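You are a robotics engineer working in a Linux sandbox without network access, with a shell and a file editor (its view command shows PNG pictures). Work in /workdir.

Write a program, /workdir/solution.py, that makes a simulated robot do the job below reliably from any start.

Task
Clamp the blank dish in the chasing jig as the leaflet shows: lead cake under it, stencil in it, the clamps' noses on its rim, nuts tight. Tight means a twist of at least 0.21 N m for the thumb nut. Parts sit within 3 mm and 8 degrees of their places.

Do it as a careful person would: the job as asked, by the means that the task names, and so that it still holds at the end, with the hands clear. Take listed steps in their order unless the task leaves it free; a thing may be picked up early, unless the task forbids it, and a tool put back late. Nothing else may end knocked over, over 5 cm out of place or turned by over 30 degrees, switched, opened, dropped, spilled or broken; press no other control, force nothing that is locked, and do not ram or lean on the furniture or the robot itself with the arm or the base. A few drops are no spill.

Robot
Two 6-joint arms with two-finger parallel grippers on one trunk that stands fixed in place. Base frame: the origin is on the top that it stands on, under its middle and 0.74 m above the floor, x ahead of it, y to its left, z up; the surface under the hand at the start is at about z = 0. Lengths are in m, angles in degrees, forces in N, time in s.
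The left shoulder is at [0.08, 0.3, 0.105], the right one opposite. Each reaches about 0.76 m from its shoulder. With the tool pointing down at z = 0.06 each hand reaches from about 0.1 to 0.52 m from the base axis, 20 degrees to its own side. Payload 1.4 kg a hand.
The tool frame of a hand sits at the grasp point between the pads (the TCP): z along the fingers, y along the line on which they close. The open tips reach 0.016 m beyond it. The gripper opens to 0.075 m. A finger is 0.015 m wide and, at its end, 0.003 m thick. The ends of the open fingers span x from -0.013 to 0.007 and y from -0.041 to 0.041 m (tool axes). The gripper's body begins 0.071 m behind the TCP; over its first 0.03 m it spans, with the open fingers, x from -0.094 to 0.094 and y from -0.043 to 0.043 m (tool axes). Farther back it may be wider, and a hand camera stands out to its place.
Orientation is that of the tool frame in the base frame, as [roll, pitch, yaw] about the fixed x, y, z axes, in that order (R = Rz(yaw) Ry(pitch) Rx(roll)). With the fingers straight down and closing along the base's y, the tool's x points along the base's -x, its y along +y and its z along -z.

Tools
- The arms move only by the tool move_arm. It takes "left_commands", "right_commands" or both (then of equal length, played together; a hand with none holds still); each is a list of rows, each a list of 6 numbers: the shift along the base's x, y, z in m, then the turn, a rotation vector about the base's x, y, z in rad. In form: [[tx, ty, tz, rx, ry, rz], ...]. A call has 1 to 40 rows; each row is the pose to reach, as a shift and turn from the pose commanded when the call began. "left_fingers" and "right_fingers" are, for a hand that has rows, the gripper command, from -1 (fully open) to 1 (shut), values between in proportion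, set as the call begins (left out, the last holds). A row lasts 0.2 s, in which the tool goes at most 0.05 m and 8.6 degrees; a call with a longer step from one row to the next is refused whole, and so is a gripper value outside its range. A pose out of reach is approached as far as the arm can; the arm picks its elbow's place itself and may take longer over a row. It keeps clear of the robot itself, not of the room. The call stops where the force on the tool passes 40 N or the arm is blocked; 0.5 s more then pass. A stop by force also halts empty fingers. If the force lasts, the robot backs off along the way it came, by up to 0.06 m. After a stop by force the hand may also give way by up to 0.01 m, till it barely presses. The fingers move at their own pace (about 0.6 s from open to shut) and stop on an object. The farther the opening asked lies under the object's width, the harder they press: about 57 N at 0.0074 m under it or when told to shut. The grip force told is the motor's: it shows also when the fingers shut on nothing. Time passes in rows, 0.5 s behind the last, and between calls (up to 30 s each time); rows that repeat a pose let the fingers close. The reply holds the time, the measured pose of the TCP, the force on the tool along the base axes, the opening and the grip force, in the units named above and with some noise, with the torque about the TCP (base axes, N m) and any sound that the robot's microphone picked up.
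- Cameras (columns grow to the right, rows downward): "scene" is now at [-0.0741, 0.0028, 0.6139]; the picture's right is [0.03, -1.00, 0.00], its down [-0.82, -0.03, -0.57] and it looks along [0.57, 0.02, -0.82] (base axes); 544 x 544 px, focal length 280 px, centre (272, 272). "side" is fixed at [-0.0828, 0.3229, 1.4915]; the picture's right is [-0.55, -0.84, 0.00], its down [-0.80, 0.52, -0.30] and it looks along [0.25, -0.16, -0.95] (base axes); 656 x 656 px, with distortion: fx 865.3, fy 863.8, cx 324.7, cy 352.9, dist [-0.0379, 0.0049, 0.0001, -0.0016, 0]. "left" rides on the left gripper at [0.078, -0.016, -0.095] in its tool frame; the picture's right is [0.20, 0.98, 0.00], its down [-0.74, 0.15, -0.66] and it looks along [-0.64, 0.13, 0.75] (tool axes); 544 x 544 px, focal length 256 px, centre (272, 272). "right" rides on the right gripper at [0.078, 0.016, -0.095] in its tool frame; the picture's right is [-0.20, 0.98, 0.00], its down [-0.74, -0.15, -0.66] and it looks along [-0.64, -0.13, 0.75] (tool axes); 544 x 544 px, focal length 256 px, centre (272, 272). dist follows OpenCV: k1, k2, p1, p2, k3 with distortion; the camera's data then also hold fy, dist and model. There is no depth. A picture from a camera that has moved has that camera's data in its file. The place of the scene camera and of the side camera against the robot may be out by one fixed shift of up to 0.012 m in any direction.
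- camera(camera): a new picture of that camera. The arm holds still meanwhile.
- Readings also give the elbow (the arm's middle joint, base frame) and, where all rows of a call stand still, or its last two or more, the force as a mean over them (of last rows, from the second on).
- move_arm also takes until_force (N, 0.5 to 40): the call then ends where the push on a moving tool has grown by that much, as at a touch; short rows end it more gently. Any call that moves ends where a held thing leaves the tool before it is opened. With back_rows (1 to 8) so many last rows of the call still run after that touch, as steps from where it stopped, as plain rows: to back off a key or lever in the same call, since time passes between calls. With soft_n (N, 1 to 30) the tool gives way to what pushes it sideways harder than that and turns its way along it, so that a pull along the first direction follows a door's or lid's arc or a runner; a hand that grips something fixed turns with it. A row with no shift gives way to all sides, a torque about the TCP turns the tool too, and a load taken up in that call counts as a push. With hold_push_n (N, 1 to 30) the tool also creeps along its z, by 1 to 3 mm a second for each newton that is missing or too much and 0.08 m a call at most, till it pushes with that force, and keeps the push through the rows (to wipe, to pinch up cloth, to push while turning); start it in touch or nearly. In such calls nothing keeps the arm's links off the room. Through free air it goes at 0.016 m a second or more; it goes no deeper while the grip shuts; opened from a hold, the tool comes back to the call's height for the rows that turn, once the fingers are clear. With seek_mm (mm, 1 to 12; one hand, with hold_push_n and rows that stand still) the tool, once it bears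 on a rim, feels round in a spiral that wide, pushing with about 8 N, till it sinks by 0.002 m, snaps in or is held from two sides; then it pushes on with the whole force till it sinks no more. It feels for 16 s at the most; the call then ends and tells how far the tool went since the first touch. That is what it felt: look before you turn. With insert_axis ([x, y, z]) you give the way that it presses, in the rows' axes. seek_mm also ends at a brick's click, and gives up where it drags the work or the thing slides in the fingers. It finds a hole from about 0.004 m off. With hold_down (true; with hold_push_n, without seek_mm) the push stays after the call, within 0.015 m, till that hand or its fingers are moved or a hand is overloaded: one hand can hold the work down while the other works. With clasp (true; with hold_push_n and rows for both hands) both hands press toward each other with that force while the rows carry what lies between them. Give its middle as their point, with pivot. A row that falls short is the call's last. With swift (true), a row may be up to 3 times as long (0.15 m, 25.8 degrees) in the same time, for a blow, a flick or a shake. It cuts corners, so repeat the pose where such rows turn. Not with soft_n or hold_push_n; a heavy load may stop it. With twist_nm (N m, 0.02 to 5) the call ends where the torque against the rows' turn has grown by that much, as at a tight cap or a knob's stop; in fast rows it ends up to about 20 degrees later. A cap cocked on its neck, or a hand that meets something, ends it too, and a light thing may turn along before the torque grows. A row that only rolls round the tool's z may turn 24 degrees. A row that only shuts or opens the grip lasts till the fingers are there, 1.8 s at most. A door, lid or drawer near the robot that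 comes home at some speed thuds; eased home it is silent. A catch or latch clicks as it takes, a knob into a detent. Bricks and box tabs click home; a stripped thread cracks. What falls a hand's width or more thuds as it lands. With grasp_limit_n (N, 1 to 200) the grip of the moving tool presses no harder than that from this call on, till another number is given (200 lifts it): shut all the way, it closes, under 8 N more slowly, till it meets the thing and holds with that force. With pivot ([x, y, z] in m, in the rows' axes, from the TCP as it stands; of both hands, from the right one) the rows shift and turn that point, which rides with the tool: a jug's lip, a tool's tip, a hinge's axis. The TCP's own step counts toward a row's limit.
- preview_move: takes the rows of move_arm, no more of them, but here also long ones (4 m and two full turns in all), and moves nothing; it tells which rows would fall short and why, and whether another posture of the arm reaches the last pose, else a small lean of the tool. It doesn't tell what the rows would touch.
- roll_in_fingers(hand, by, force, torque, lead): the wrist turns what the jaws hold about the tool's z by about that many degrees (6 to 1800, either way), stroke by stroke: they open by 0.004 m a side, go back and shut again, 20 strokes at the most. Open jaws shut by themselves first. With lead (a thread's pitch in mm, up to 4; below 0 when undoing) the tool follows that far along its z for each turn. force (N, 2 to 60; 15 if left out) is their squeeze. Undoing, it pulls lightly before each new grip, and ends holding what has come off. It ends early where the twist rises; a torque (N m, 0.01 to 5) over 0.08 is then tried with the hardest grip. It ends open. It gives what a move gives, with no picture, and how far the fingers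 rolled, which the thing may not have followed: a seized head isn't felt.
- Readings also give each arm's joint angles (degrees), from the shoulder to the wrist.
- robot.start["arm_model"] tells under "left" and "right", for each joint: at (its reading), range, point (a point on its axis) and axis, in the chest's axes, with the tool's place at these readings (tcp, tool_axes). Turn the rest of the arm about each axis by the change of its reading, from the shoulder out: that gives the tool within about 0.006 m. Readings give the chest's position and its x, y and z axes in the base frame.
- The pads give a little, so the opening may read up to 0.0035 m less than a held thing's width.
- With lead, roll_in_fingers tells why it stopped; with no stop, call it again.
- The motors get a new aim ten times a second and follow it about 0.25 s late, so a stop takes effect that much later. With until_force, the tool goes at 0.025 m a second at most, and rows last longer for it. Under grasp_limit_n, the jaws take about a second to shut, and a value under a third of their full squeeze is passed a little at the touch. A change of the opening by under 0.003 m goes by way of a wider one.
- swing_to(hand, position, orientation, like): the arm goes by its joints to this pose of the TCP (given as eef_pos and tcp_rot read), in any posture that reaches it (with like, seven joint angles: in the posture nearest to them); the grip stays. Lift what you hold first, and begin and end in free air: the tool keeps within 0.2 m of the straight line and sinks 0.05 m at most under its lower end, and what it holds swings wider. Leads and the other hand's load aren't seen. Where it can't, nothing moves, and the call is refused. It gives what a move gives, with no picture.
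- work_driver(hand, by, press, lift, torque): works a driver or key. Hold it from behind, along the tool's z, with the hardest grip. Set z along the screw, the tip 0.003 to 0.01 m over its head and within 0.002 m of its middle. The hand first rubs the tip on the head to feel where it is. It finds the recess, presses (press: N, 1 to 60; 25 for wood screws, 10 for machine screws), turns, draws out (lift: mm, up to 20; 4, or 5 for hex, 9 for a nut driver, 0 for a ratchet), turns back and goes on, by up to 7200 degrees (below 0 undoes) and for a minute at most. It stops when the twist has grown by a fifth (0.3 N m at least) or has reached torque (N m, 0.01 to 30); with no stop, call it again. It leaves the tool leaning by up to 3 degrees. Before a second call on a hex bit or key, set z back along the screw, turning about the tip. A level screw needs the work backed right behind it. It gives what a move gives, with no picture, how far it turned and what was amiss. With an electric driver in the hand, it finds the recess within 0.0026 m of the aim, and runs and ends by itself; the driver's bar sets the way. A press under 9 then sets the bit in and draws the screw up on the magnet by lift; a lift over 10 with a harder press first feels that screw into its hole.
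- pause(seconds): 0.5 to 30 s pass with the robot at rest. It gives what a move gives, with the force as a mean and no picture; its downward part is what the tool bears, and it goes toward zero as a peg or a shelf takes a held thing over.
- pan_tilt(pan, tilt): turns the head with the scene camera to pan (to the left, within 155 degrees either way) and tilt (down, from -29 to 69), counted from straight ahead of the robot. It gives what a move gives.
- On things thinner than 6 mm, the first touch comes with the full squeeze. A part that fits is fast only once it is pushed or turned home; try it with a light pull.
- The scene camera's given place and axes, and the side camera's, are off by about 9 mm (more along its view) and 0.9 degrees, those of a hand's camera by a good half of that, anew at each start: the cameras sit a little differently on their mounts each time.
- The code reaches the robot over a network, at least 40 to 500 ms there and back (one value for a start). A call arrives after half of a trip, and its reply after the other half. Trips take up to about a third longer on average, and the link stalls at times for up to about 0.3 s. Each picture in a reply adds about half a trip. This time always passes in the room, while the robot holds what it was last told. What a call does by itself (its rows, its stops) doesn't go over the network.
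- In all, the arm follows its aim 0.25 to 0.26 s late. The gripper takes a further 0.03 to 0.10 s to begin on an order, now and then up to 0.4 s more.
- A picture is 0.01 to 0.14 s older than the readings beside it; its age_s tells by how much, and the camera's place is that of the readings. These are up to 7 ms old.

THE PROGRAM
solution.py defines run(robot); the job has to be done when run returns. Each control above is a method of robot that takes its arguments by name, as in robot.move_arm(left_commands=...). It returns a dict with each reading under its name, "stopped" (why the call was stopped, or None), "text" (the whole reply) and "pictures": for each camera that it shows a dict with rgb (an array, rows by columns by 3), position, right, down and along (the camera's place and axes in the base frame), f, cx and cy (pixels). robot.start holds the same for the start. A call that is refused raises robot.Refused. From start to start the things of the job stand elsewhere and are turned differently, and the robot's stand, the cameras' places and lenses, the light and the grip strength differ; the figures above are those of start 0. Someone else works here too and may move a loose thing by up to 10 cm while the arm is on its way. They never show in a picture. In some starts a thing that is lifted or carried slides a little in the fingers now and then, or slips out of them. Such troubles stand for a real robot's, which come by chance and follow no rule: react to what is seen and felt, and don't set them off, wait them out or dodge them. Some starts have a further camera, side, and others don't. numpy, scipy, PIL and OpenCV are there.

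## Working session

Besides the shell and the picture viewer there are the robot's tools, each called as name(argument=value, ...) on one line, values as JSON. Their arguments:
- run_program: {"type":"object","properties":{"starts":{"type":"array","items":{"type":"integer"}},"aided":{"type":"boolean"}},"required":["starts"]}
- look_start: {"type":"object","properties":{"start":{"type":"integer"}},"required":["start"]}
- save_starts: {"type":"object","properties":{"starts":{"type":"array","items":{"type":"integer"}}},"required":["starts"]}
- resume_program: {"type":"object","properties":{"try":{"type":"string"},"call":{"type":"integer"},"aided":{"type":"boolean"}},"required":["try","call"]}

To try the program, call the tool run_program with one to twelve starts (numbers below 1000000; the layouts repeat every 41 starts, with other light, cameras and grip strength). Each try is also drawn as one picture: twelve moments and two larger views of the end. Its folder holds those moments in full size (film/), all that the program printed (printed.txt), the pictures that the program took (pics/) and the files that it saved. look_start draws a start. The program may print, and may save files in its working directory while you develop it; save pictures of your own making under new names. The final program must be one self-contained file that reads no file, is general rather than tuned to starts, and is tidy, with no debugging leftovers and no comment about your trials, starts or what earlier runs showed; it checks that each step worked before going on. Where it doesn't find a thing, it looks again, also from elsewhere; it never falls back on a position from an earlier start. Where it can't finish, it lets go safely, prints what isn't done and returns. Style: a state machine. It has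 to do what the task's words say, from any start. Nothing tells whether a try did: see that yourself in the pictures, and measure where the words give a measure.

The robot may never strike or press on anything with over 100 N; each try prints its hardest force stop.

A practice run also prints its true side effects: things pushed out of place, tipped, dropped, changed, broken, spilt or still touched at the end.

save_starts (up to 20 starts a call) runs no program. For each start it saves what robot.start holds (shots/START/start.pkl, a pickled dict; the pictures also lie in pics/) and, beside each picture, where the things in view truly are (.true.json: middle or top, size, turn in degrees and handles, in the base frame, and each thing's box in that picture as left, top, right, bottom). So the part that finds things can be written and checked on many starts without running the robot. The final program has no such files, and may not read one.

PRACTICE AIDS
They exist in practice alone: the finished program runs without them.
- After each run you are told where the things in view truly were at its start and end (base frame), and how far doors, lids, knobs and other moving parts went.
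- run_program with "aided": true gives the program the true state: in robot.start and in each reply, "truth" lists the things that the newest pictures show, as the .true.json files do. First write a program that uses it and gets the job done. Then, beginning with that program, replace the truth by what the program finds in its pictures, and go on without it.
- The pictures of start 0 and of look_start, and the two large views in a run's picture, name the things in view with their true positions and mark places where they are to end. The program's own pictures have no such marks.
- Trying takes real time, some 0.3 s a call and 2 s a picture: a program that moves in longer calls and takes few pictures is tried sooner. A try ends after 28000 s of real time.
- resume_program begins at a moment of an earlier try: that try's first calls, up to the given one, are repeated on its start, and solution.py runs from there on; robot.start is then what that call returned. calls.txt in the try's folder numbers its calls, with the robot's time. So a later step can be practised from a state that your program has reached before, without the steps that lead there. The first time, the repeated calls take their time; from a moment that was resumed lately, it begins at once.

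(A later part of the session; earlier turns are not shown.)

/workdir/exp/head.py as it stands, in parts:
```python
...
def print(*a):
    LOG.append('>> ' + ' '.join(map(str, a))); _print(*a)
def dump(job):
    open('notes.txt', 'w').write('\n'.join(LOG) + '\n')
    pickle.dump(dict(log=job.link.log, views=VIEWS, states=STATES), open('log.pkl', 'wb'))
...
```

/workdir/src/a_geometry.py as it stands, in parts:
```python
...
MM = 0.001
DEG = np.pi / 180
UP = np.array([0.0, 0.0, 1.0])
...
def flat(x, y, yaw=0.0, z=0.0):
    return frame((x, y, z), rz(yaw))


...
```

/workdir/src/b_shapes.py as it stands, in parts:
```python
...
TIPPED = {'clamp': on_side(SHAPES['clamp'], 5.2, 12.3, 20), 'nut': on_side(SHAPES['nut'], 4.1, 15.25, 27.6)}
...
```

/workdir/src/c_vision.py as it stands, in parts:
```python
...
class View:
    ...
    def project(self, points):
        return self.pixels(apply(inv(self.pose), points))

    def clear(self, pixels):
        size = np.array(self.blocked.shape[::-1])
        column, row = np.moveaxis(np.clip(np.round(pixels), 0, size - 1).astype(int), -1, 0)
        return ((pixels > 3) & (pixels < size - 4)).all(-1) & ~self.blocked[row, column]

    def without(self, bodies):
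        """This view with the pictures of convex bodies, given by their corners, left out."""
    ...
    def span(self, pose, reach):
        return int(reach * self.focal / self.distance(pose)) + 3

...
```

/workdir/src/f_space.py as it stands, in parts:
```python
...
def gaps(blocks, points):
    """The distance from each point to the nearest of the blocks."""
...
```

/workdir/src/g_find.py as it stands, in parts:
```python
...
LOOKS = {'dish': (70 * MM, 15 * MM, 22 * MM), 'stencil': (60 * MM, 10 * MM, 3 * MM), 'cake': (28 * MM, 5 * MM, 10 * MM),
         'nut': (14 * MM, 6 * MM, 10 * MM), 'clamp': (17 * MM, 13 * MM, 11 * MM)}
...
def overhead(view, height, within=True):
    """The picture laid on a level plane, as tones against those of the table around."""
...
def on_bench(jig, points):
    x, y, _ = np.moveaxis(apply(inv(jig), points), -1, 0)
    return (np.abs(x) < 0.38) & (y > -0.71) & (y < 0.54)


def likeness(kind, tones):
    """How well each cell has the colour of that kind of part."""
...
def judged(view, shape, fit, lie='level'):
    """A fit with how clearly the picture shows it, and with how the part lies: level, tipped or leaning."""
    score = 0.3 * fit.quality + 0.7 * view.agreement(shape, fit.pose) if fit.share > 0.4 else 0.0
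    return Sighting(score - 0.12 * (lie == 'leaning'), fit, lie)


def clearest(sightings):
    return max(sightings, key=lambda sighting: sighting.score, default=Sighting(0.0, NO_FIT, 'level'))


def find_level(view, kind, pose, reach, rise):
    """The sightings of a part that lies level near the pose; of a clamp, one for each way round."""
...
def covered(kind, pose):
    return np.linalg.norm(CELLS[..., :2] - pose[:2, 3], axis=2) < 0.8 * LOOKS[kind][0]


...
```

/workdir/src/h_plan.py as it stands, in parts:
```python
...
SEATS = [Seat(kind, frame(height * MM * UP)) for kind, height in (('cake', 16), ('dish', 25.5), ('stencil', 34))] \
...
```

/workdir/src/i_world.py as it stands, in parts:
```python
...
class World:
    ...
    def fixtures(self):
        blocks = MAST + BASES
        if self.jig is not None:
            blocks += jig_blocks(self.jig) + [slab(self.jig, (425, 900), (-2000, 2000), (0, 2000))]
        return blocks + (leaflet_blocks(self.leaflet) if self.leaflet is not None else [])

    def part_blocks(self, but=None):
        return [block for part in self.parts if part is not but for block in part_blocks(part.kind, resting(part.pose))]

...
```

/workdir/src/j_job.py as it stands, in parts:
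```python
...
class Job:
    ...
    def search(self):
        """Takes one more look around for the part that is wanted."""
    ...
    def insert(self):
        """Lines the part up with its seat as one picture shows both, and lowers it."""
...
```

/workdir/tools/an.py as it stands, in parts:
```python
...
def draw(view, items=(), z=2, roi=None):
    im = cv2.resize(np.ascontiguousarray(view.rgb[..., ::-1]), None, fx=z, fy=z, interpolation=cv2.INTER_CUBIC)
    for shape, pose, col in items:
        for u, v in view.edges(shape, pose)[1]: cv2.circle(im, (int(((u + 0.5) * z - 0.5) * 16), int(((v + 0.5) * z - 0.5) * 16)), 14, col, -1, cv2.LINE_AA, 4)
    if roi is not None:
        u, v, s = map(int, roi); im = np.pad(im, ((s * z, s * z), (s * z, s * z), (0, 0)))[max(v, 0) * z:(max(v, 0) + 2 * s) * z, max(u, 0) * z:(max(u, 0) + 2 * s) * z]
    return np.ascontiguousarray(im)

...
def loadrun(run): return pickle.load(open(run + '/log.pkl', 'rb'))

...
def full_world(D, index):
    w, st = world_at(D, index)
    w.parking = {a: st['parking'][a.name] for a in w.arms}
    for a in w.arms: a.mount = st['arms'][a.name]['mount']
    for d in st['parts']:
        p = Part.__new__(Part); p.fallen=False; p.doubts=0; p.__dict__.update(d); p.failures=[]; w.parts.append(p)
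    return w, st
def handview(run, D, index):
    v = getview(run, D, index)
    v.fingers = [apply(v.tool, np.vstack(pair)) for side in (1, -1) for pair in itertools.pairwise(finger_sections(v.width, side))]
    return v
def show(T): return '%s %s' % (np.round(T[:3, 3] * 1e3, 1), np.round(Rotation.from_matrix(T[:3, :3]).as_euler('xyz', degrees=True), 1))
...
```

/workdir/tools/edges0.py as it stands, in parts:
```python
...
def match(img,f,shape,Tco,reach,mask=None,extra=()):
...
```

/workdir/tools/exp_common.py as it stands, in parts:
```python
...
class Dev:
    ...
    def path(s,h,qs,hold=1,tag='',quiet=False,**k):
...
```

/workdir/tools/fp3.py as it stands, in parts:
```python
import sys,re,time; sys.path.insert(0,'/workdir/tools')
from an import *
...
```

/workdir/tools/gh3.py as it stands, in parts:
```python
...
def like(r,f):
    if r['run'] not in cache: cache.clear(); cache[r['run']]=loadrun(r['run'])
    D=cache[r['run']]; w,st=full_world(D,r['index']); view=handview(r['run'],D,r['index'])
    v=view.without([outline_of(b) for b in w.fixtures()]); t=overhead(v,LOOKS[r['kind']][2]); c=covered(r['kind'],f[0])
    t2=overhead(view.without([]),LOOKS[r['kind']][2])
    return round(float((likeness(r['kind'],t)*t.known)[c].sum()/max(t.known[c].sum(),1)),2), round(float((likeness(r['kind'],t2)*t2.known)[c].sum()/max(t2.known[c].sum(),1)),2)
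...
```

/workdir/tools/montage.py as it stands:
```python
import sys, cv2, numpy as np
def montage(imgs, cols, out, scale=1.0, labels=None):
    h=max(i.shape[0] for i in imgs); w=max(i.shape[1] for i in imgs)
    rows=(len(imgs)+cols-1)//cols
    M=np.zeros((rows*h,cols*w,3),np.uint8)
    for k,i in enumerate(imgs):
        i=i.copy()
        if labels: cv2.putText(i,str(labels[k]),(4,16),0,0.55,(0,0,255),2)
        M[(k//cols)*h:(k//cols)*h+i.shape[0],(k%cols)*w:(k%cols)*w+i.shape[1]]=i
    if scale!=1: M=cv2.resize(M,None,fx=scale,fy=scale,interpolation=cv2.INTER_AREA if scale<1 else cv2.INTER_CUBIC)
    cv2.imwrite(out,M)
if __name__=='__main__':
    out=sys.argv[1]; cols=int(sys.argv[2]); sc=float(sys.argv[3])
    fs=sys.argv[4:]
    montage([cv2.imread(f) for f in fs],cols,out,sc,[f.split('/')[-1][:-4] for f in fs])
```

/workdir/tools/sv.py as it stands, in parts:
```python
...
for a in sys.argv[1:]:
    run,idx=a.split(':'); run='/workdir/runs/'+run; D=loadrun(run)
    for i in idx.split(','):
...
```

run_program(starts=[2,12,19,22], aided=true)

```text
start 2: the program ran to its end; ended at 255 s after 87 calls; force stops 0; side effects: none; picture: runs/028_start2/film.png
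truly, at the start (base frame, m): lead cake middle [0.385, -0.011, 0.007], turned -161.0 degrees; blank dish middle [0.204, -0.071, 0.016], turned -102.0 degrees; scale stencil middle [0.372, 0.148, 0.018], turned -83.0 degrees; strap clamp middle [0.192, -0.39, 0.006], turned -143.0 degrees; strap clamp middle [0.214, -0.494, 0.006], turned 158.0 degrees; strap clamp middle [0.336, -0.597, 0.006], turned -48.0 degrees; thumb nut middle [0.064, -0.484, 0.008], turned 169.0 degrees; thumb nut middle [0.437, -0.695, 0.008], turned 86.0 degrees; thumb nut middle [0.102, -0.625, 0.008], turned -2.0 degrees
truly, at the end (base frame, m): lead cake middle [0.385, -0.011, 0.007], turned -161.0 degrees; blank dish middle [0.204, -0.071, 0.016], turned -102.0 degrees; scale stencil middle [0.372, 0.148, 0.018], turned -83.0 degrees; strap clamp middle [0.192, -0.39, 0.006], turned -143.0 degrees; strap clamp middle [0.214, -0.494, 0.006], turned 158.0 degrees; strap clamp middle [0.261, -0.736, 0.01], turned 29.0 degrees; thumb nut middle [0.051, -0.572, 0.008], turned 179.0 degrees; thumb nut middle [0.437, -0.695, 0.008], turned 86.0 degrees; thumb nut middle [0.102, -0.625, 0.008], turned -2.0 degrees
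choose: the right arm stopped: out of reach
choose: the nut is not where it was
choose: the right arm does not reach [ 0.33 -0.6   0.06]
truth [('strap clamp', [0.261, -0.736, 0.01], 90)] known True tipped True [(0.58, 0.6, 'tipped'), (0.39, 0.36, 'level'), (0.38, 0.35, 'level'), (0.38, 0.35, 'level')]
truth [('strap clamp', [0.261, -0.736, 0.01], 90)] known False tipped True [(0.3, 0.35, 'level'), (0.28, 0.31, 'level'), (0.28, 0.3, 'level')]
Not done: a cake is not in its place; a dish is not in its place; a stencil is not in its place; a clamp is not in its place; a clamp is not in its place; a clamp is not in its place; a nut is not in its place; a nut is not in its place; a nut is not in its place.

start 12: the program ran to its end; ended at 598 s after 208 calls; force stops 0; side effects: none; picture: runs/028_start12/film.png
truly, at the start (base frame, m): lead cake middle [0.084, 0.494, 0.007], turned 171.0 degrees; blank dish middle [0.339, 0.575, 0.016], turned -2.0 degrees; scale stencil middle [0.183, 0.73, 0.018], turned -88.0 degrees; strap clamp middle [0.218, 0.162, 0.006], turned 102.0 degrees; strap clamp middle [0.448, 0.129, 0.006], turned -92.0 degrees; strap clamp middle [0.295, 0.025, 0.006], turned -47.0 degrees; thumb nut middle [0.314, -0.067, 0.008], turned -8.0 degrees; thumb nut middle [0.341, 0.151, 0.008], turned 11.0 degrees; thumb nut middle [0.15, 0.114, 0.008], turned 159.0 degrees; jig leaflet middle [0.573, 0.45, 0.133], turned -83.0 degrees
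truly, at the end (base frame, m): lead cake middle [0.084, 0.494, 0.007], turned 171.0 degrees; blank dish middle [0.339, 0.575, 0.016], turned -2.0 degrees; scale stencil middle [0.18, 0.733, 0.018], turned -88.0 degrees; strap clamp middle [0.218, 0.162, 0.006], turned 102.0 degrees; strap clamp middle [0.448, 0.129, 0.006], turned -92.0 degrees; strap clamp middle [0.469, 0.02, 0.006], turned -142.0 degrees; thumb nut middle [0.565, -0.105, 0.008], turned 31.0 degrees; thumb nut middle [0.227, 0.715, 0.011], turned 171.0 degrees; thumb nut middle [0.15, 0.114, 0.008], turned 159.0 degrees
truth [('strap clamp', [0.476, -0.142, 0.01], 90)] known True tipped True [(0.79, 0.86, 'tipped'), (0.53, 0.57, 'level'), (0.53, 0.57, 'level'), (0.48, 0.49, 'level')]
truth [('strap clamp', [0.462, -0.126, 0.006], 180)] known True tipped False [(0.8, 0.76, 'level'), (0.8, 0.76, 'level'), (0.55, 0.55, 'level')]
truth [('thumb nut', [0.218, 0.699, 0.016], 90)] known True tipped True [(0.79, 0.85, 'tipped'), (0.61, 0.52, 'level')]
truth [('thumb nut', [0.227, 0.715, 0.011], 0)] known True tipped False [(0.84, 0.8, 'level')]
truth [('strap clamp', [0.263, 0.064, 0.01], 90)] known True tipped True [(0.89, 0.98, 'level'), (0.66, 0.66, 'tipped')]
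truth [('strap clamp', [0.272, 0.078, 0.006], 180)] known True tipped False [(0.84, 0.84, 'level'), (0.83, 0.84, 'level'), (0.6, 0.63, 'level')]
truth [('strap clamp', [0.48, 0.005, 0.01], 90)] known True tipped True [(0.79, 0.88, 'tipped'), (0.54, 0.53, 'level'), (0.51, 0.53, 'level'), (0.47, 0.44, 'level')]
truth [('strap clamp', [0.481, 0.003, 0.01], 90)] known True tipped True [(0.76, 0.88, 'tipped'), (0.42, 0.41, 'level'), (0.4, 0.4, 'level'), (0.39, 0.39, 'level')]
truth [('strap clamp', [0.469, 0.02, 0.006], 0)] known True tipped False [(0.77, 0.73, 'level'), (0.77, 0.73, 'level'), (0.54, 0.56, 'level')]
truth [('thumb nut', [0.543, -0.109, 0.013], 90)] known True tipped True [(0.87, 0.95, 'tipped'), (0.58, 0.53, 'level')]
truth [('thumb nut', [0.565, -0.105, 0.008], 0)] known True tipped False [(0.9, 1.0, 'level')]
Not done: a cake is not in its place; a dish is not in its place; a stencil is not in its place; a clamp is not in its place; a clamp is not in its place; a clamp is not in its place; a nut is not in its place; a nut is not in its place; a nut is not in its place.

start 19: the program ran to its end; ended at 306 s after 101 calls; force stops 0; side effects: none; picture: runs/028_start19/film.png
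truly, at the start (base frame, m): lead cake middle [0.242, 0.209, 0.007], turned 124.0 degrees; blank dish middle [0.189, 0.071, 0.016], turned -176.0 degrees; scale stencil middle [0.457, 0.075, 0.018], turned 59.0 degrees; strap clamp middle [0.319, -0.383, 0.006], turned 71.0 degrees; strap clamp middle [0.541, -0.573, 0.006], turned 97.0 degrees; strap clamp middle [0.375, -0.424, 0.006], turned -88.0 degrees; thumb nut middle [0.167, -0.069, 0.008], turned 149.0 degrees; thumb nut middle [0.133, -0.368, 0.008], turned -68.0 degrees; thumb nut middle [0.454, -0.384, 0.008], turned -172.0 degrees; jig leaflet middle [0.625, -0.251, 0.133], turned -92.0 degrees
truly, at the end (base frame, m): lead cake middle [0.242, 0.209, 0.007], turned 124.0 degrees; blank dish middle [0.189, 0.071, 0.016], turned -176.0 degrees; scale stencil middle [0.457, 0.075, 0.018], turned 59.0 degrees; strap clamp middle [0.319, -0.383, 0.006], turned 71.0 degrees; strap clamp middle [0.541, -0.573, 0.006], turned 97.0 degrees; strap clamp middle [0.375, -0.424, 0.006], turned -88.0 degrees; thumb nut middle [0.167, -0.069, 0.008], turned 149.0 degrees; thumb nut middle [0.133, -0.368, 0.008], turned -68.0 degrees; thumb nut middle [0.492, 0.251, 0.008], turned 52.0 degrees
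no grip for clamp
truth [('thumb nut', [0.188, 0.305, 0.013], 90)] known True tipped True [(0.67, 0.73, 'level')]
truth [('thumb nut', [0.183, 0.285, 0.008], 180)] known True tipped False [(0.85, 0.72, 'level')]
no grip for clamp
no grip for clamp
truth [('thumb nut', [0.511, 0.245, 0.013], 90)] known True tipped True [(0.81, 0.92, 'tipped'), (0.53, 0.44, 'level')]
truth [('thumb nut', [0.492, 0.251, 0.008], 0)] known True tipped False [(0.79, 0.71, 'level')]
Not done: a cake is not in its place; a dish is not in its place; a stencil is not in its place; a clamp is not in its place; a clamp is not in its place; a clamp is not in its place; a nut is not in its place; a nut is not in its place; a nut is not in its place.

start 22: the program ran to its end; ended at 523 s after 179 calls; force stops 0; side effects: none; picture: runs/028_start22/film.png
truly, at the start (base frame, m): lead cake middle [0.168, 0.702, 0.007], turned 22.0 degrees; blank dish middle [0.128, 0.478, 0.016], turned -171.0 degrees; scale stencil middle [0.388, 0.611, 0.018], turned 152.0 degrees; strap clamp middle [0.308, 0.053, 0.006], turned -110.0 degrees; strap clamp middle [0.471, 0.022, 0.006], turned 158.0 degrees; strap clamp middle [0.179, 0.153, 0.006], turned -8.0 degrees; thumb nut middle [0.453, 0.179, 0.008], turned 69.0 degrees; thumb nut middle [0.292, 0.153, 0.008], turned -162.0 degrees; thumb nut middle [0.238, -0.104, 0.008], turned 126.0 degrees; jig leaflet middle [0.592, 0.276, 0.133], turned -90.0 degrees
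truly, at the end (base frame, m): lead cake middle [0.168, 0.702, 0.007], turned 22.0 degrees; blank dish middle [0.128, 0.478, 0.016], turned -171.0 degrees; scale stencil middle [0.388, 0.611, 0.018], turned 152.0 degrees; strap clamp middle [0.451, -0.098, 0.006], turned 120.0 degrees; strap clamp middle [0.471, 0.022, 0.006], turned 158.0 degrees; strap clamp middle [0.073, 0.851, 0.006], turned -33.0 degrees; thumb nut middle [0.453, 0.179, 0.008], turned 69.0 degrees; thumb nut middle [0.292, 0.153, 0.008], turned -162.0 degrees; thumb nut middle [0.231, 0.733, 0.013], turned -29.0 degrees
truth [('strap clamp', [0.437, -0.106, 0.01], 90)] known True tipped True [(0.76, 0.77, 'tipped'), (0.5, 0.51, 'level'), (0.5, 0.51, 'level'), (0.4, 0.39, 'level')]
truth [('strap clamp', [0.451, -0.098, 0.006], 0)] known True tipped False [(0.76, 0.73, 'level'), (0.76, 0.72, 'level'), (0.58, 0.52, 'level')]
choose: the right arm stopped: out of reach
choose: the left arm stopped: out of reach
truth [('strap clamp', [0.061, 0.811, 0.01], 90)] known True tipped True [(0.76, 0.8, 'tipped'), (0.42, 0.4, 'level'), (0.42, 0.4, 'level'), (0.4, 0.34, 'level')]
truth [('strap clamp', [0.061, 0.831, 0.01], 90)] known True tipped True [(0.67, 0.66, 'tipped'), (0.42, 0.41, 'level'), (0.42, 0.39, 'level'), (0.39, 0.37, 'level')]
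truth [('strap clamp', [0.073, 0.851, 0.006], 0)] known True tipped False [(0.83, 0.89, 'level'), (0.83, 0.88, 'level'), (0.58, 0.59, 'level')]
truth [('thumb nut', [0.231, 0.733, 0.013], 90)] known True tipped True [(0.79, 0.92, 'tipped'), (0.54, 0.48, 'level')]
truth [('thumb nut', [0.231, 0.733, 0.013], 90)] known True tipped False [(0.54, 0.49, 'level'), (0.5, 0.45, 'level')]
Not done: a cake is not in its place; a dish is not in its place; a stencil is not in its place; a clamp is not in its place; a clamp is not in its place; a clamp is not in its place; a nut is not in its place; a nut is not in its place; a nut is not in its place.
```

```bash
cd /workdir && awk '$1>=60 || /^>>/' runs/028_start2/notes.txt | cut -c1-260 | tail -32; echo; tail -22 runs/028_start22/notes.txt | cut -c1-260; grep -B4 "out of reach" runs/028_start22/notes.txt runs/028_start2/notes.txt | cut -c1-200
```

```text
>> choose: the right arm stopped: out of reach
>> choose: the nut is not where it was
>> choose: the right arm does not reach [ 0.33 -0.6   0.06]
63 t186 shut [ 0.1 -0.6  2.   0.4 -0.4 -0.1] 0.0503
65 t189 hold 65 [-3.4 -0.9  2.8] [ 0.2 -4.3  1.2] 0.67 60 off [-1.7  1.1 -4.2] yaw 1 tilt 1
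69 t204 retrieve
71 t205 choose
>> truth [('strap clamp', [0.261, -0.736, 0.01], 90)] known True tipped True [(0.58, 0.6, 'tipped'), (0.39, 0.36, 'level'), (0.38, 0.35, 'level'), (0.38, 0.35, 'level')]
72 t205 x_approach
72 t205 plan clamp right [ 252.2 -711.7   22.4] [180.   30.  116.4] 7.5 0.0 [ 270.3 -748.2    0. ] [   0.     0.  -153.6]
74 t212 locate [ 263.2 -733.8   -0.8] [   0.     0.  -153.6] off [ 2.6  2.4 -4.8] yaw -3 tilt 90 True [(0.38, 0.4, 'level'), (0.38, 0.37, 'level'), (0.34, 0.36, 'level')]
74 t212 topple
77 t219 topple [ 1.2 -0.1  0.3] [ 0.45 -0.9   0.  ]
78 t223 withdraw
81 t228 reconsider
83 t236 reconsidered False True [ 266.7 -741.    -0.8] [   0.     0.  -153.6] [(0.3, 0.35, 'level'), (0.28, 0.31, 'level'), (0.28, 0.3, 'level')]
83 t236 choose
>> truth [('strap clamp', [0.261, -0.736, 0.01], 90)] known False tipped True [(0.3, 0.35, 'level'), (0.28, 0.31, 'level'), (0.28, 0.3, 'level')]
86 t247 choose
86 t247 finish
>> Not done: a cake is not in its place; a dish is not in its place; a stencil is not in its place; a clamp is not in its place; a clamp is not in its place; a clamp is not in its place; a nut is not in its place; a nut is not in its place; a nut is not in its

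>> truth [('strap clamp', [0.073, 0.851, 0.006], 0)] known True tipped False [(0.83, 0.89, 'level'), (0.83, 0.88, 'level'), (0.58, 0.59, 'level')]
149 t433 locate [93.9 70.1 -2.4] [ 0.   0.  -0.1] off [ 2.9  1.1 -2.9] yaw 0 tilt 0
152 t439 shut [-0.8 -1.4  0.9  0.2 -0.2  0. ] 0.0266
154 t442 hold 154 [-2.8  0.9  2.4] [-0.1 -2.8 -0.1] 0.98 58 off [ 4.4  1.9 -5.9] yaw -0 tilt 1
159 t464 retrieve
161 t466 choose
>> truth [('thumb nut', [0.231, 0.733, 0.013], 90)] known True tipped True [(0.79, 0.92, 'tipped'), (0.54, 0.48, 'level')]
162 t466 x_approach
162 t466 plan nut left [226.9 716.2  28.4] [180.  -15.    1.4] 8.4 0.0 [243.8 746.9   0. ] [  0.    0.  -28.6]
164 t477 locate [235.9 734.5  -0.1] [  0.    0.  -28.6] off [ 4.9  1.5 -5.6] yaw -0 tilt 90 False [(0.47, 0.47, 'level'), (0.45, 0.45, 'level')]
164 t477 plan nut left [234.3 731.6  18.7] [-180.    10.  -118.6] 3.3 0.0263 False
166 t482 locate [236.1 733.8   1.2] [  0.    0.  150.9] off [ 5.1  0.8 -4.3] yaw -0 tilt 90 True [(0.87, 0.99, 'tipped'), (0.63, 0.47, 'level')]
166 t482 plan nut left [226.7 717.2  28.4] [180.  -15.    0.9] 9.1 0.0 [243.9 747.8   0. ] [  0.    0.  150.9]
168 t493 locate [235.8 734.3  -0.1] [  0.    0.  150.9] off [ 4.8  1.3 -5.6] yaw -0 tilt 90 False [(0.5, 0.48, 'level'), (0.49, 0.49, 'level')]
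168 t493 drag
172 t502 pressed [-2.5 -4.4 -8.3] [-4.6  4.3  7.3] [-1.2 -0.9 -0.3] [-0.2, 3.1, 10.0]
173 t505 pressed [ -9.7 -15.2  -8.9] [-4.   1.7  8.2] [-3.9 -1.7 -1. ] [-8.0, -14.5, 7.6]
174 t508 withdraw
177 t513 choose
>> truth [('thumb nut', [0.231, 0.733, 0.013], 90)] known True tipped False [(0.54, 0.49, 'level'), (0.5, 0.45, 'level')]
178 t513 finish
>> Not done: a cake is not in its place; a dish is not in its place; a stencil is not in its place; a clamp is not in its place; a clamp is not in its place; a clamp is not in its place; a nut is not in its place; a nut is not in its place; a nut is not in its
runs/028_start22/notes.txt->> truth [('strap clamp', [0.451, -0.098, 0.006], 0)] known True tipped False [(0.76, 0.73, 'level'), (0.76, 0.72, 'level'), (0.58, 0.52, 'level')]
runs/028_start22/notes.txt-75 t229 locate [ 238.8 -101.4   -2. ] [ 0.  0. -0.] off [ 0.8  2.6 -2.5] yaw 0 tilt 0
runs/028_start22/notes.txt-78 t235 shut [-0.  -0.8  0.5  0.1  0.1 -0.1] 0.0268
runs/028_start22/notes.txt-80 t238 hold 80 [-2.9 -1.2  3. ] [ 0.1 -2.4  0.1] 0.89 62 off [-0.8  4.5 -5.2] yaw 0 tilt 1
runs/028_start22/notes.txt:>> choose: the right arm stopped: out of reach
--
runs/028_start22/notes.txt-84 t252 cannot go on inf False
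runs/028_start22/notes.txt-86 t259 put_down
runs/028_start22/notes.txt-87 t259 hold 87 [-0.2 -0.1  0.4] [ 0.  -0.1  0. ] 0.85 62 off [ 2.5  1.8 -6.8] yaw 0 tilt 2
runs/028_start22/notes.txt-94 t272 choose
runs/028_start22/notes.txt:>> choose: the left arm stopped: out of reach
--
runs/028_start2/notes.txt-34 t116 scene 34 [ 2.1 -0.9 -2.7] [-0.   0.3 -0.2] 0.84 624 1.0
runs/028_start2/notes.txt-36 t121 scene 36 [-2.6 -4.3 -0.9] [ 0.  -0.  -0.1] 0.84 42 0.07
runs/028_start2/notes.txt-36 t121 ca(385,-8 q0.89) cl(184,-383 q0.72) cl(212,-493 q0.80) cl(336,-599 q0.84) di(204,-69 q0.90) nu(62,-482 q0.91) nu(100,-623 q0.90) nu(435,-694 q0.86) st(368,149 q0.94)
runs/028_start2/notes.txt-36 t121 choose
runs/028_start2/notes.txt:>> choose: the right arm stopped: out of reach
```

```bash
cd /workdir && sed -n 1,300p src/d_arm.py
```

```text
# ---------------------------------------------------------------- arms

SIDES = {'left': 1.0, 'right': -1.0}
SHOULDER, UPPER_ARM, FOREARM, WRIST = 0.02, 0.264, np.hypot(0.06, 0.245), 0.074
BEND = np.arctan2(0.06, 0.245)
TOOL = np.array([0.044, 0.0, 0.1663])
LOWEST = np.array([-148, -88, 17, -88, -88, -118]) * DEG
HIGHEST = np.array([148, 118, 175, 88, 88, 118]) * DEG
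MOUNTS = {'left': twist([0.0779, -0.0162, -0.095, -0.5998, -0.48814, 1.30365]),
          'right': twist([0.0779, 0.0162, -0.095, -0.51513, -0.63265, 1.68977])}
STIFFNESS = np.array([80.0, 80.0, 80.0, 10.0, 10.0, 10.0])
FRICTION = np.array([0.4, 1.0, 0.85, 0.75, 0.65, 0.6]) * DEG
LEVERS = np.array([0.4, 0.4, 0.35, 0.25, 0.18, 0.1])
TUCKED, AT_EASE = np.array([[-32, 106, 80, 0, 0], [10, 75, 80, 0, 0]]) * DEG
FULL_OPENING = 75 * MM
GRIPPER_ROW = 385


def base_of(name):
    return np.array([0.06, 0.3 * SIDES[name], 0.105])


def link_frames(name, q):
    """Frames at the shoulder, the elbow, the forearm's end, the wrist and the TCP."""
    swing = frame(base_of(name), rz(q[..., 0]))
    shoulder = swing @ frame((SHOULDER, 0, 0), ry(q[..., 1]))
    elbow = shoulder @ frame((0, 0, UPPER_ARM), ry(q[..., 2]))
    forearm = elbow @ frame((-0.06, 0, 0.245), ry(q[..., 3]))
    wrist = forearm @ frame((0, 0, WRIST), rx(q[..., 4]) @ rz(q[..., 5]))
    return shoulder, elbow, forearm, wrist, wrist @ frame(TOOL)


def forward(name, q):
    return link_frames(name, q)[-1]


def inverse(name, pose):
    """The joints for a pose or an array of poses; beyond its reach the arm is stretched out."""
    x, y, z = np.moveaxis(apply(pose, -TOOL) - base_of(name), -1, 0)
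    swing = np.arctan2(y, x)
    axes = rz(-swing) @ pose[..., :3, :3]
    pitch = np.arctan2(axes[..., 0, 2], axes[..., 2, 2]) % (2 * np.pi)
    out, up = np.hypot(x, y) - SHOULDER - WRIST * np.sin(pitch), z - WRIST * np.cos(pitch)
    cosine = np.clip((out * out + up * up - UPPER_ARM ** 2 - FOREARM ** 2) / (2 * UPPER_ARM * FOREARM), -1, 1)
    elbow = np.arccos(cosine)
    shoulder = np.arctan2(out, up) - np.arctan2(FOREARM * np.sin(elbow), UPPER_ARM + FOREARM * cosine)
    return np.stack([swing, shoulder, elbow + BEND, pitch - shoulder - elbow - BEND,
                     np.arcsin(np.clip(-axes[..., 1, 2], -1, 1)), np.arctan2(axes[..., 1, 0], axes[..., 1, 1])], -1)


def droop(q):
    """How far the links' weight bends the joints beyond what their motors read."""
    pitch = q[..., 1:4].sum(-1)
    upper, fore, hand = np.sin([q[..., 1], q[..., 1] + q[..., 2] - BEND, pitch])
    return np.stack([0 * hand, 0.4 * upper + 0.23 * fore, 0.39 * fore + 0.1 * hand, 0.72 * hand,
                     0.54 * np.sin(q[..., 4]) * np.cos(pitch), 0 * hand], -1) * DEG


def usable(q, margin=3 * DEG):
    """Whether joints are within their ranges, with the wrist clear of the base's axis."""
    out = SHOULDER + UPPER_ARM * np.sin(q[..., 1]) + FOREARM * np.sin(q[..., 1] + q[..., 2] - BEND) \
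        + WRIST * np.sin(q[..., 1:4].sum(-1))
    return np.all((q > LOWEST + margin) & (q < HIGHEST - margin), -1) & (out > 50 * MM)


def balls_along(a, b, radius, count):
    return np.c_[np.linspace(a, b, count), np.broadcast_to(radius, count)] * MM


@lru_cache(None)
def hand_balls(name, opening_mm):
    """Balls (x, y, z, radius) that fill the fingers, the gripper's body and the camera."""
    side, balls = SIDES[name], []
    for z in (13, 8, 2, -5, -13, -23, -34, -47, -60):
        front, back, inner, outer = (np.interp(-z, -FINGER[:, 0], column) for column in FINGER.T[1:])
        radius, count = (outer - inner) / 2, 3 + int((front - back) / 15)
        for y in np.array([1, -1]) * (opening_mm / 2 + inner + radius):
            balls.append(balls_along((front - radius, y, z), (back + radius, y, z), radius, count))
    for y in (-22, 22):
        balls.append(balls_along((-72, y, -88), (-16, y, -88), 24, 3))
    balls.append(balls_along((-44, 0, -112), (-44, 0, -140), 42, 2))
    balls.append(balls_along((10, -8 * side, -118), (62, -14 * side, -108), 14, 3))
    balls.append(balls_along((82, -17 * side, -100), (82, -17 * side, -100), 19, 1))
    return np.vstack(balls)


LINK_BALLS = (balls_along((0, 0, 160), (0, 0, 264), np.array([38, 42, 45, 50]), 4),
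              balls_along((-60, 0, 20), (-60, 0, 245), np.array([48, 44, 38, 38, 38, 42]), 6),
              balls_along((0, 0, 74), (-55, 0, 74), 40, 2))


def arm_balls(name, q, hand):
    """Centres and radii of the balls that fill an arm, the hand's first."""
    shoulder, elbow, forearm, _, tool = link_frames(name, q)
    groups = list(zip((tool, shoulder, elbow, forearm), (hand, *LINK_BALLS)))
    return (np.concatenate([apply(pose, balls[:, :3]) for pose, balls in groups], -2),
            np.concatenate([balls[:, 3] for _, balls in groups]))


class Link:
    """Passes calls to the robot and keeps the newest readings."""

    def __init__(self, robot):
        self.robot = robot
        self.readings = robot.start
        self.log = [('start', {}, robot.start, None)]  #DEV

    def call(self, control, **arguments):
        try:
            reply = getattr(self.robot, control)(**arguments)
        except self.robot.Refused as refusal:
            raise Trouble(f'{control} was refused: {refusal}') from None
        if 'left_eef_pos' in reply:
            self.readings = reply
        self.log.append((control, arguments, {k: v for k, v in reply.items() if k != 'pictures'}, {k: {a: b for a, b in v.items() if a != 'rgb'} for k, v in reply.get('pictures', {}).items()}))  #DEV
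        return reply

    def picture(self, camera):
        return self.call('camera', camera=camera)['pictures'][camera]

    def scene(self, pan, tilt):
        self.call('pan_tilt', pan=float(np.clip(pan / DEG, -150, 150)), tilt=float(np.clip(tilt / DEG, 0, 68)))
        view = View(self.picture('scene'))
        view.index = len(self.log) - 1  #DEV
        VIEWS.append(dict(index=view.index, name='scene', pose=view.pose, t=self.readings['t']))  #DEV
        return view


class Arm:
    """One arm with its hand camera.

    Joints are counted as the motors read them. Poses are true ones: the readings with the
    joints' offsets and the base's shift and tilt, all measured with the camera. Commands lead
    the wanted joints by the lag that friction causes, which is learnt on the way.
    """

    def __init__(self, link, name):
        self.link, self.name = link, name
        self.errors = np.zeros(11)
        self.mount = MOUNTS[name]
        self.band, self.bias, self.load = FRICTION.copy(), np.zeros(6), None
        self.home = self.aim = self.joints
        self.aim_known, self.barred = True, []
        self.mount_quality = 0.0
        self.measure_mount(link.readings.get('pictures', {}).get(name) or link.picture(name))

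    @property
    def reading(self):
        readings = self.link.readings
        axes = Rotation.from_euler('xyz', readings[self.name + '_tcp_rot'], degrees=True).as_matrix()
        return frame(readings[self.name + '_eef_pos'], axes)

    @property
    def joints(self):
        return inverse(self.name, self.reading)

    @property
    def width(self):
        return max(self.link.readings[self.name + '_gripper_width'], 0.0)

    @property
    def pose(self):
        return self.pose_at(self.joints)

    def stand(self, errors):
        base = frame(base_of(self.name))
        return base @ twist(np.r_[errors[6:], 0]) @ inv(base)

    def offsets(self, q, errors):
        return errors[:6] + droop(q) - droop(self.home)

    def pose_at(self, q, errors=None):
        errors = self.errors if errors is None else errors
        return self.stand(errors) @ forward(self.name, q + self.offsets(q, errors))

    def joints_for(self, pose):
        q = inverse(self.name, inv(self.stand(self.errors)) @ pose)
        return q - self.offsets(q - self.offsets(q, self.errors), self.errors)

    def need(self, pose):
        q = self.joints_for(pose)
        if not usable(q, 0.3 * DEG):
            raise Trouble(f'the {self.name} arm does not reach {np.round(pose[:3, 3], 3)}')
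        return q

    def send(self, aims, opening=None, stride=35 * MM, turn=8 * DEG, rest=2, **options):
        """Takes the command through the given joints."""
        path = [self.aim]
        for aim in aims:
            start, aim = path[-1], np.clip(aim, LOWEST, HIGHEST)
            for count in itertools.count(1):
                steps = [start + (aim - start) * k / count for k in range(count + 1)]
                poses = [forward(self.name, q) for q in steps]
                moves = np.array([untwist(inv(a) @ b) for a, b in zip(poses, poses[1:])])
                if np.linalg.norm(moves[:, :3], axis=1).max() <= stride \
                        and np.linalg.norm(moves[:, 3:], axis=1).max() <= turn:
                    break
            path += steps[1:]
        path = path[1:] + [path[-1]] * rest
        if opening is not None:
            options[self.name + '_fingers'] = float(np.clip(1 - 2 * opening / FULL_OPENING, -1, 1))
        while path:
            origin, poses = forward(self.name, self.aim), forward(self.name, np.array(path[:40]))
            rows = np.c_[poses[:, :3, 3] - origin[:3, 3], turn_of(poses[:, :3, :3] @ origin[:3, :3].T)]
            rows = list(itertools.takewhile(lambda row: np.linalg.norm(row[3:]) < 170 * DEG, rows.tolist()))
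            reply = self.link.call('move_arm', **{self.name + '_commands': rows}, **options)
            short = re.search(r'out of reach.*?row (\d+)', reply['text'])
            if reply['stopped'] or short:
                self.aim, self.aim_known = self.joints + self.sag(self.joints), False
                if short and len(path) > 1:
                    row = int(short[1]) - 1
                    self.barred.append(path[row])
                    self.send(path[max(row - 4, 0):row][:1], rest=1) if row else None
                raise Trouble(f"the {self.name} arm stopped: {reply['stopped'] or 'out of reach'}")
            self.aim, path = path[len(rows) - 1], path[len(rows):]

    def sag(self, q):
        """How far the command has to lead the joints for the hand to stay there without friction."""
        if self.load is None:
            return self.bias
        force, point = self.load
        places = apply(self.pose_at(q + 1e-5 * np.eye(7, 6)), point)
        return self.bias - (places[:6] - places[6]) @ force / 1e-5 / STIFFNESS

    def recover_aim(self):
        """In free air, sets the command to a known pose again after a stop has changed it."""
        if self.aim_known:
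            return
        aim = np.clip(self.joints + self.sag(self.joints), LOWEST + DEG, HIGHEST - DEG)
        pose = forward(self.name, aim)
        with contextlib.suppress(Trouble):
            self.link.call('swing_to', hand=self.name, position=pose[:3, 3].tolist(),
                           orientation=Rotation.from_matrix(pose[:3, :3]).as_euler('xyz', degrees=True).tolist(),
                           like=list(self.link.readings[self.name + '_joint angles']))
            self.aim, self.aim_known = aim, True

    def follow(self, goals, free=True, least=0.15 * DEG, extra=0.0, **options):
        """Takes the joints through the goals, each led by its friction in the way it turns."""
        here = start = self.joints
        sense, aims = np.zeros(6), []
        for goal in goals:
            moving = np.abs(goal - here) > least
            way = np.sign(goal - here) * moving
            if np.any(way != sense):
                aims.append(here + self.sag(here) + way * self.band)
            start, here, sense = here, np.where(moving, goal, here), way
            aims.append(here + self.sag(here) + sense * (self.band + extra))
        self.send(aims, **options)
        if free:
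            reached = self.joints
            surplus = self.aim - reached - self.sag(reached) - sense * self.band
            surplus = np.clip(surplus, -0.6 * DEG, 0.6 * DEG) * ((reached - start) * sense > 0.1 * DEG)
            self.bias = self.bias + 0.45 * surplus
            self.band = np.clip(self.band + 0.25 * sense * surplus, 0.4 * FRICTION, 2.2 * FRICTION)

    def glide(self, pose, stride=15 * MM, **options):
        """Goes to the pose in a straight line."""
        start = self.pose
        count = int(np.linalg.norm(pose[:3, 3] - start[:3, 3]) / (20 * MM)) + 1
        goals = [self.need(between(start, pose, k / count)) for k in range(1, count + 1)]
        self.follow(goals, stride=stride, **options)

    def settle(self, pose, point=(0, 0, 0), within=0.6 * MM, upright=2.5 * MM, rounds=14, free=True):
        """Brings a point that rides with the tool exactly over its place, at last by the wrist alone."""
        goal, place, extra = self.need(pose), apply(pose, point), np.zeros(6)
        for attempt in range(rounds):
            here = self.joints
            miss = place - apply(self.pose, point)
            turn = turn_of(pose[:3, :3] @ self.pose[:3, :3].T)
            step = np.where(np.abs(goal - here) > np.array([0.35, 0.5, 0.4, 9, 9, 9]) * DEG, goal - here, 0)
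            if abs(miss[2]) > upright:
                step[1:3] = (goal - here)[1:3]
            print('      settle', attempt, np.round(miss * 1e3, 1), np.round(turn / DEG, 1), np.round((goal - here) / DEG, 2)) if VERBOSE > 1 else None  #DEV
            if attempt > rounds // 2:
                step[:] = 0
            if not step.any() and np.linalg.norm(miss[:2]) < within and abs(turn[2]) < 1.0 * DEG:
                break
            step[3:] = self.wrist_step(here + step, pose, point)
            step *= np.abs(step) > np.array([0.1, 0.1, 0.1, 0.07, 0.1, 0.5]) * DEG
            self.follow([here + step], free, least=1e-6, extra=extra, stride=5 * MM, rest=1)
            extra = (extra + 0.15 * DEG) * (step != 0) * (np.abs(self.joints - here) < 0.07 * DEG)
        print('    settled', attempt, np.round((place - apply(self.pose, point)) * 1e3, 1), np.round(turn / DEG, 1)) if VERBOSE > 0 else None  #DEV
        return np.linalg.norm((place - apply(self.pose, point))[:2]) < 2 * within

    def dipped(self, q, depth):
        """The joints with the hand lowered by the shoulder alone, which leaves the others' friction at rest."""
        radius = np.linalg.norm((self.pose_at(q)[:3, 3] - base_of(self.name))[:2]) - SHOULDER
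        return q + np.eye(6)[1] * depth / radius

    def wrist_step(self, q, pose, point):
        """The turn of the wrist's joints that brings the point over its place and keeps the heading."""
        def miss(joints):
            now = self.pose_at(joints)
            return np.r_[(apply(pose, point) - apply(now, point))[:2], 0.03 * turn_of(pose[:3, :3] @ now[:3, :3].T)]

        rates = np.array([miss(q) - miss(q + step) for step in 1e-5 * np.eye(6)[3:]]).T / 1e-5
        return np.linalg.lstsq(rates, miss(q), rcond=None)[0]

    def set_fingers(self, opening, **options):
        self.send([], opening, rest=4, **options)
```

```bash
cd /workdir && export OMP_NUM_THREADS=1 OPENBLAS_NUM_THREADS=1 && cat > /tmp/q5.py <<'P'
import sys,time; sys.path.insert(0,'/workdir/tools')
from an import *
ims=[]
for run,idx,kind,pose in (('028_start2',(71,74,81,83),'clamp',flat(.2632,-.7338,-153.6*DEG)),('028_start22',(161,164,166,177),'nut',flat(.2359,.7345,-28.6*DEG))):
  run='/workdir/runs/'+run; D=loadrun(run)
  for i in idx:
    v=handview(run,D,i)
    fit=v.search(TIPPED[kind],[pose,pose@flat(0,0,np.pi)],v.span(pose,8*MM),(8*MM,8*MM,1*MM,.7*DEG,.7*DEG,5*DEG),keep=8)
    s=judged(v,TIPPED[kind],fit); print(i,show(fit.pose),round(fit.quality,2),round(s.score,2),fit.count)
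    a=draw(v,[],4,(*v.project(pose[:3,3]+[0,0,.01]),48)); b=draw(v,[(TIPPED[kind],fit.pose,(0,0,255))],4,(*v.project(pose[:3,3]+[0,0,.01]),48))
    ims.append(b)
cv2.imwrite('v/m.png',np.vstack([np.hstack(ims[:4]),np.hstack(ims[4:])]))
P
python3 /tmp/q5.py
```

```text
71 [ 263.2 -734.    -0.7] [  -0.2    0.2 -154.2] 0.56 0.57 101
74 [ 259.9 -734.8   -0.7] [  -0.1    0.1 -154.5] 0.58 0.54 101
81 [ 262.  -735.     0.2] [  -0.2    0.1 -153.7] 0.52 0.53 101
83 [ 260.7 -734.9   -0.6] [   0.3   -0.  -152.4] 0.48 0.49 108
161 [236.1 732.9   0.4] [ -0.3  -0.  -29. ] 0.92 0.79 76
164 [232.3 732.3  -0.2] [ -0.3   0.  -25. ] 0.48 0.57 76
166 [236.1 733.9   1.1] [ -0.3   0.  -29. ] 0.99 0.88 76
177 [236.2 732.8   0. ] [ -0.1   0.  150.1] 0.66 0.6 76
```

View /workdir/v/m.png

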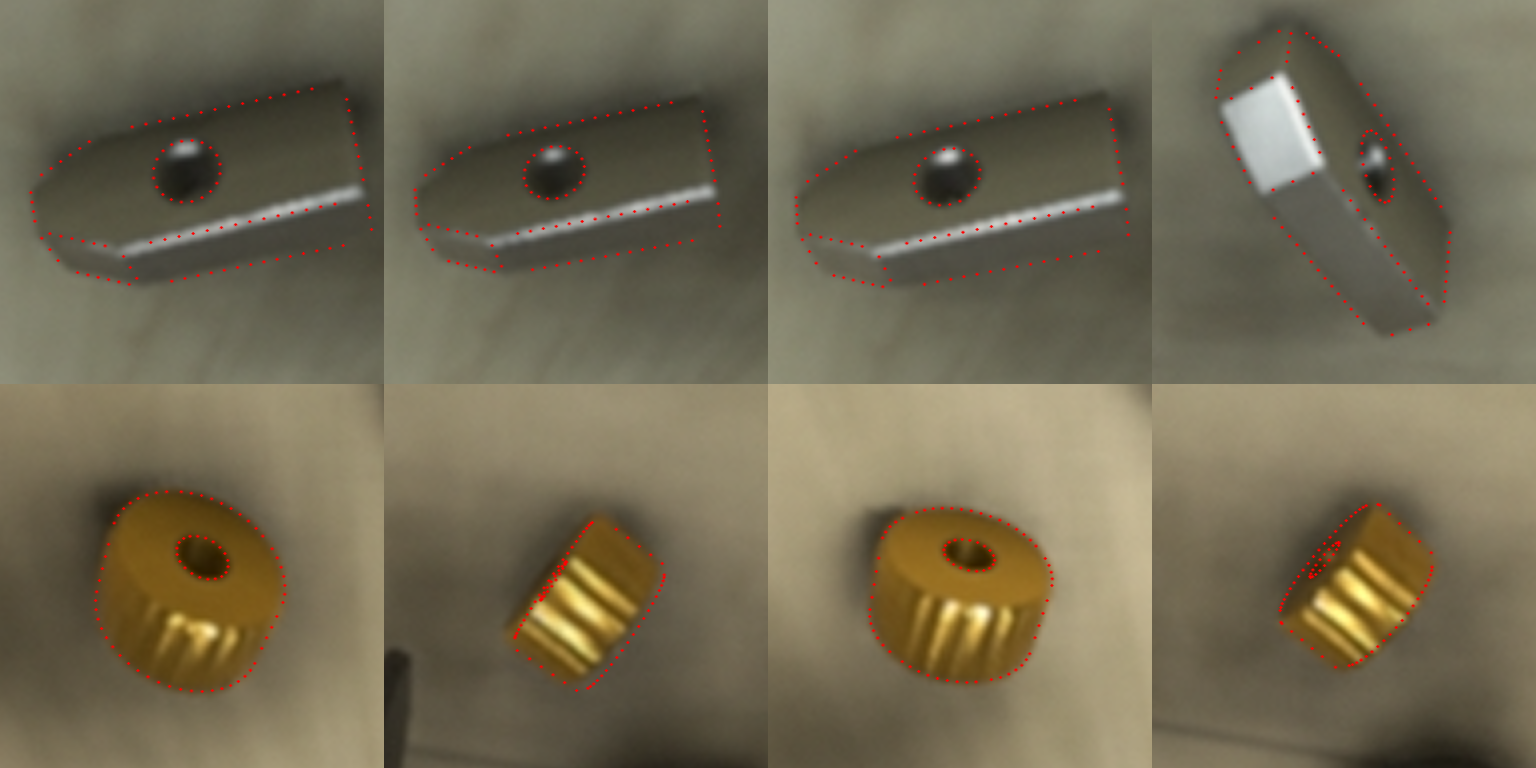

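```bash
cd /workdir && export OMP_NUM_THREADS=1 OPENBLAS_NUM_THREADS=1 && cat > tools/gh7.py <<'P'
import sys,re; sys.path.insert(0,'tools')
from an import *
rng=np.random.default_rng(1); out=[]
def tipped(view,kind,place,reach):
    poses = [flat(*place, turn * DEG) for turn in range(0, 360 if kind == 'clamp' else 180, 10)]
    fit = view.search(TIPPED[kind], poses, view.span(poses[0], reach), (reach, reach, 1 * MM, 0.7 * DEG, 0.7 * DEG, 15 * DEG), keep=8)
    return judged(view,TIPPED[kind],fit,'tipped')
for run in sys.argv[2:]:
    D=loadrun(run); L=open(run+'/notes.txt').read().split('\n'); n=0
    for l in L:
        m=re.match(r'(\d+) t\d+ locate \[(.*?)\] \[(.*?)\] off .* tilt (\d+) (False|True)',l)
        if not m: continue
        i=int(m[1]); T=flat(*np.array(m[2].split(),float)[:2]*MM,float(m[3].split()[2])*DEG)
        st=[s for s in D['states'] if s['n']<i][-1]; kind=SEATS[st['step']].kind
        if kind not in TIPPED or D['log'][i][0]!='camera': continue
        w,_=full_world(D,i-1); v=handview(run,D,i)
        tones=overhead(v,LOOKS[kind][2]); like=likeness(kind,tones)*tones.known
        lv=clearest(find_level(v,kind,T,20*MM,MM)); tp=tipped(v,kind,T[:2,3],20*MM)
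        out.append((run[5:],i,kind,'tipped' if m[4]=='90' else 'level',round(float(lv.score),2),round(float(tp.score),2),round(like[covered(kind,(tp if m[4]=='90' else lv).fit.pose)].mean(),2)))
        truth=[np.array(t['centre']) for t in D['log'][i][2]['truth']]
        for _ in range(30):
            p=T[:3,3]+[*rng.uniform(-.1,.1,2),0]
            if np.linalg.norm(p-T[:3,3])>0.085 and min(np.linalg.norm(c[:2]-p[:2]) for c in truth)>0.085 and gaps(w.fixtures()+w.part_blocks(),p+.006*UP)>0.06 and v.without([]).clear(v.project(p)) and on_bench(w.jig,p): break
        else: continue
        lv=clearest(find_level(v,kind,flat(*p[:2]),40*MM,MM)); tp=tipped(v,kind,p[:2],40*MM)
        out.append((run[5:],i,kind,'none',round(float(lv.score),2),round(float(tp.score),2),round(like[covered(kind,tp.fit.pose)].mean(),2)))
    pickle.dump(out,open(sys.argv[1],'wb'))
P
(timeout 280 python3 tools/gh7.py /tmp/ga.pkl runs/028_start* runs/027_start{3,12,24,27,19} > /tmp/ga.txt 2>&1 &); timeout 280 python3 tools/gh7.py /tmp/gb.pkl runs/025_start{2,1,15,28,29,30,6,7,8} runs/022_start{22,13,14,16}; sleep 5; cat /tmp/ga.txt; cat > /tmp/q6.py <<'P'
import pickle
R=pickle.load(open('/tmp/ga.pkl','rb'))+pickle.load(open('/tmp/gb.pkl','rb'))
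R=[r[:6]+(float(r[6]),) for r in R]
for kind in('clamp','nut'):
    X=[r for r in R if r[2]==kind]
    L=[r for r in X if r[3]=='level']; T=[r for r in X if r[3]=='tipped']; N=[r for r in X if r[3]=='none']
    print(kind,len(L),len(T),len(N))
    print(' level margin',[r[4:] for r in sorted(L,key=lambda r:r[4]-r[5])[:6]], 'low',[r[4:] for r in sorted(L,key=lambda r:r[4])[:4]], 'col',sorted(r[6] for r in L)[:4])
    print(' tipped',[r[4:] for r in T])
    print(' none tipped',[r[4:] for r in sorted(N,key=lambda r:-r[5])[:9]]); print(' none level',[r[4:] for r in sorted(N,key=lambda r:-r[4])[:5]])
P
python3 /tmp/q6.py
```

```text
clamp 62 8 59
 level margin [(0.7, 0.59, 0.78), (0.65, 0.54, 0.74), (0.77, 0.64, 0.29), (0.74, 0.59, 0.7), (0.72, 0.57, 0.7), (0.75, 0.58, 0.76)] low [(0.57, 0.38, 0.81), (0.65, 0.42, 0.85), (0.65, 0.54, 0.74), (0.67, 0.42, 0.72)] col [0.13, 0.25, 0.26, 0.29]
 tipped [(0.35, 0.7, 0.55), (0.39, 0.7, 0.72), (0.49, 0.77, 0.75), (0.42, 0.56, 0.34), (0.4, 0.55, 0.81), (0.4, 0.67, 0.94), (0.42, 0.69, 0.53), (0.47, 0.65, 0.64)]
 none tipped [(0.47, 0.5, 1.0), (0.32, 0.48, 0.51), (0.41, 0.42, 0.59), (0.47, 0.36, 0.1), (0.2, 0.36, 0.59), (0.34, 0.35, 0.02), (0.24, 0.32, 0.69), (0.32, 0.32, 0.94), (0.39, 0.31, 0.03)]
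 none level [(0.51, 0.2, 0.28), (0.47, 0.5, 1.0), (0.47, 0.36, 0.1), (0.41, 0.42, 0.59), (0.4, 0.26, 0.08)]
nut 52 7 50
 level margin [(0.42, 0.65, 0.31), (0.92, 0.7, 1.0), (0.9, 0.65, 1.0), (0.9, 0.64, 1.0), (0.91, 0.64, 1.0), (0.86, 0.59, 1.0)] low [(0.42, 0.65, 0.31), (0.77, 0.49, 1.0), (0.8, 0.47, 1.0), (0.8, 0.46, 1.0)] col [0.13, 0.31, 0.85, 0.91]
 tipped [(0.51, 0.73, 0.86), (0.58, 0.86, 0.98), (0.53, 0.89, 0.87), (0.45, 0.84, 0.76), (0.47, 0.55, 0.84), (0.63, 0.88, 0.96), (0.5, 0.56, 0.82)]
 none tipped [(0.29, 0.55, 0.0), (0.14, 0.5, 0.0), (0.38, 0.39, 0.0), (0.12, 0.35, 0.0), (0.15, 0.3, 0.0), (0.18, 0.29, 0.06), (0.36, 0.27, 0.35), (0.1, 0.24, 0.0), (0.33, 0.23, 0.0)]
 none level [(0.39, 0.19, 0.0), (0.38, 0.17, 0.0), (0.38, 0.39, 0.0), (0.36, 0.27, 0.35), (0.33, 0.23, 0.0)]
```

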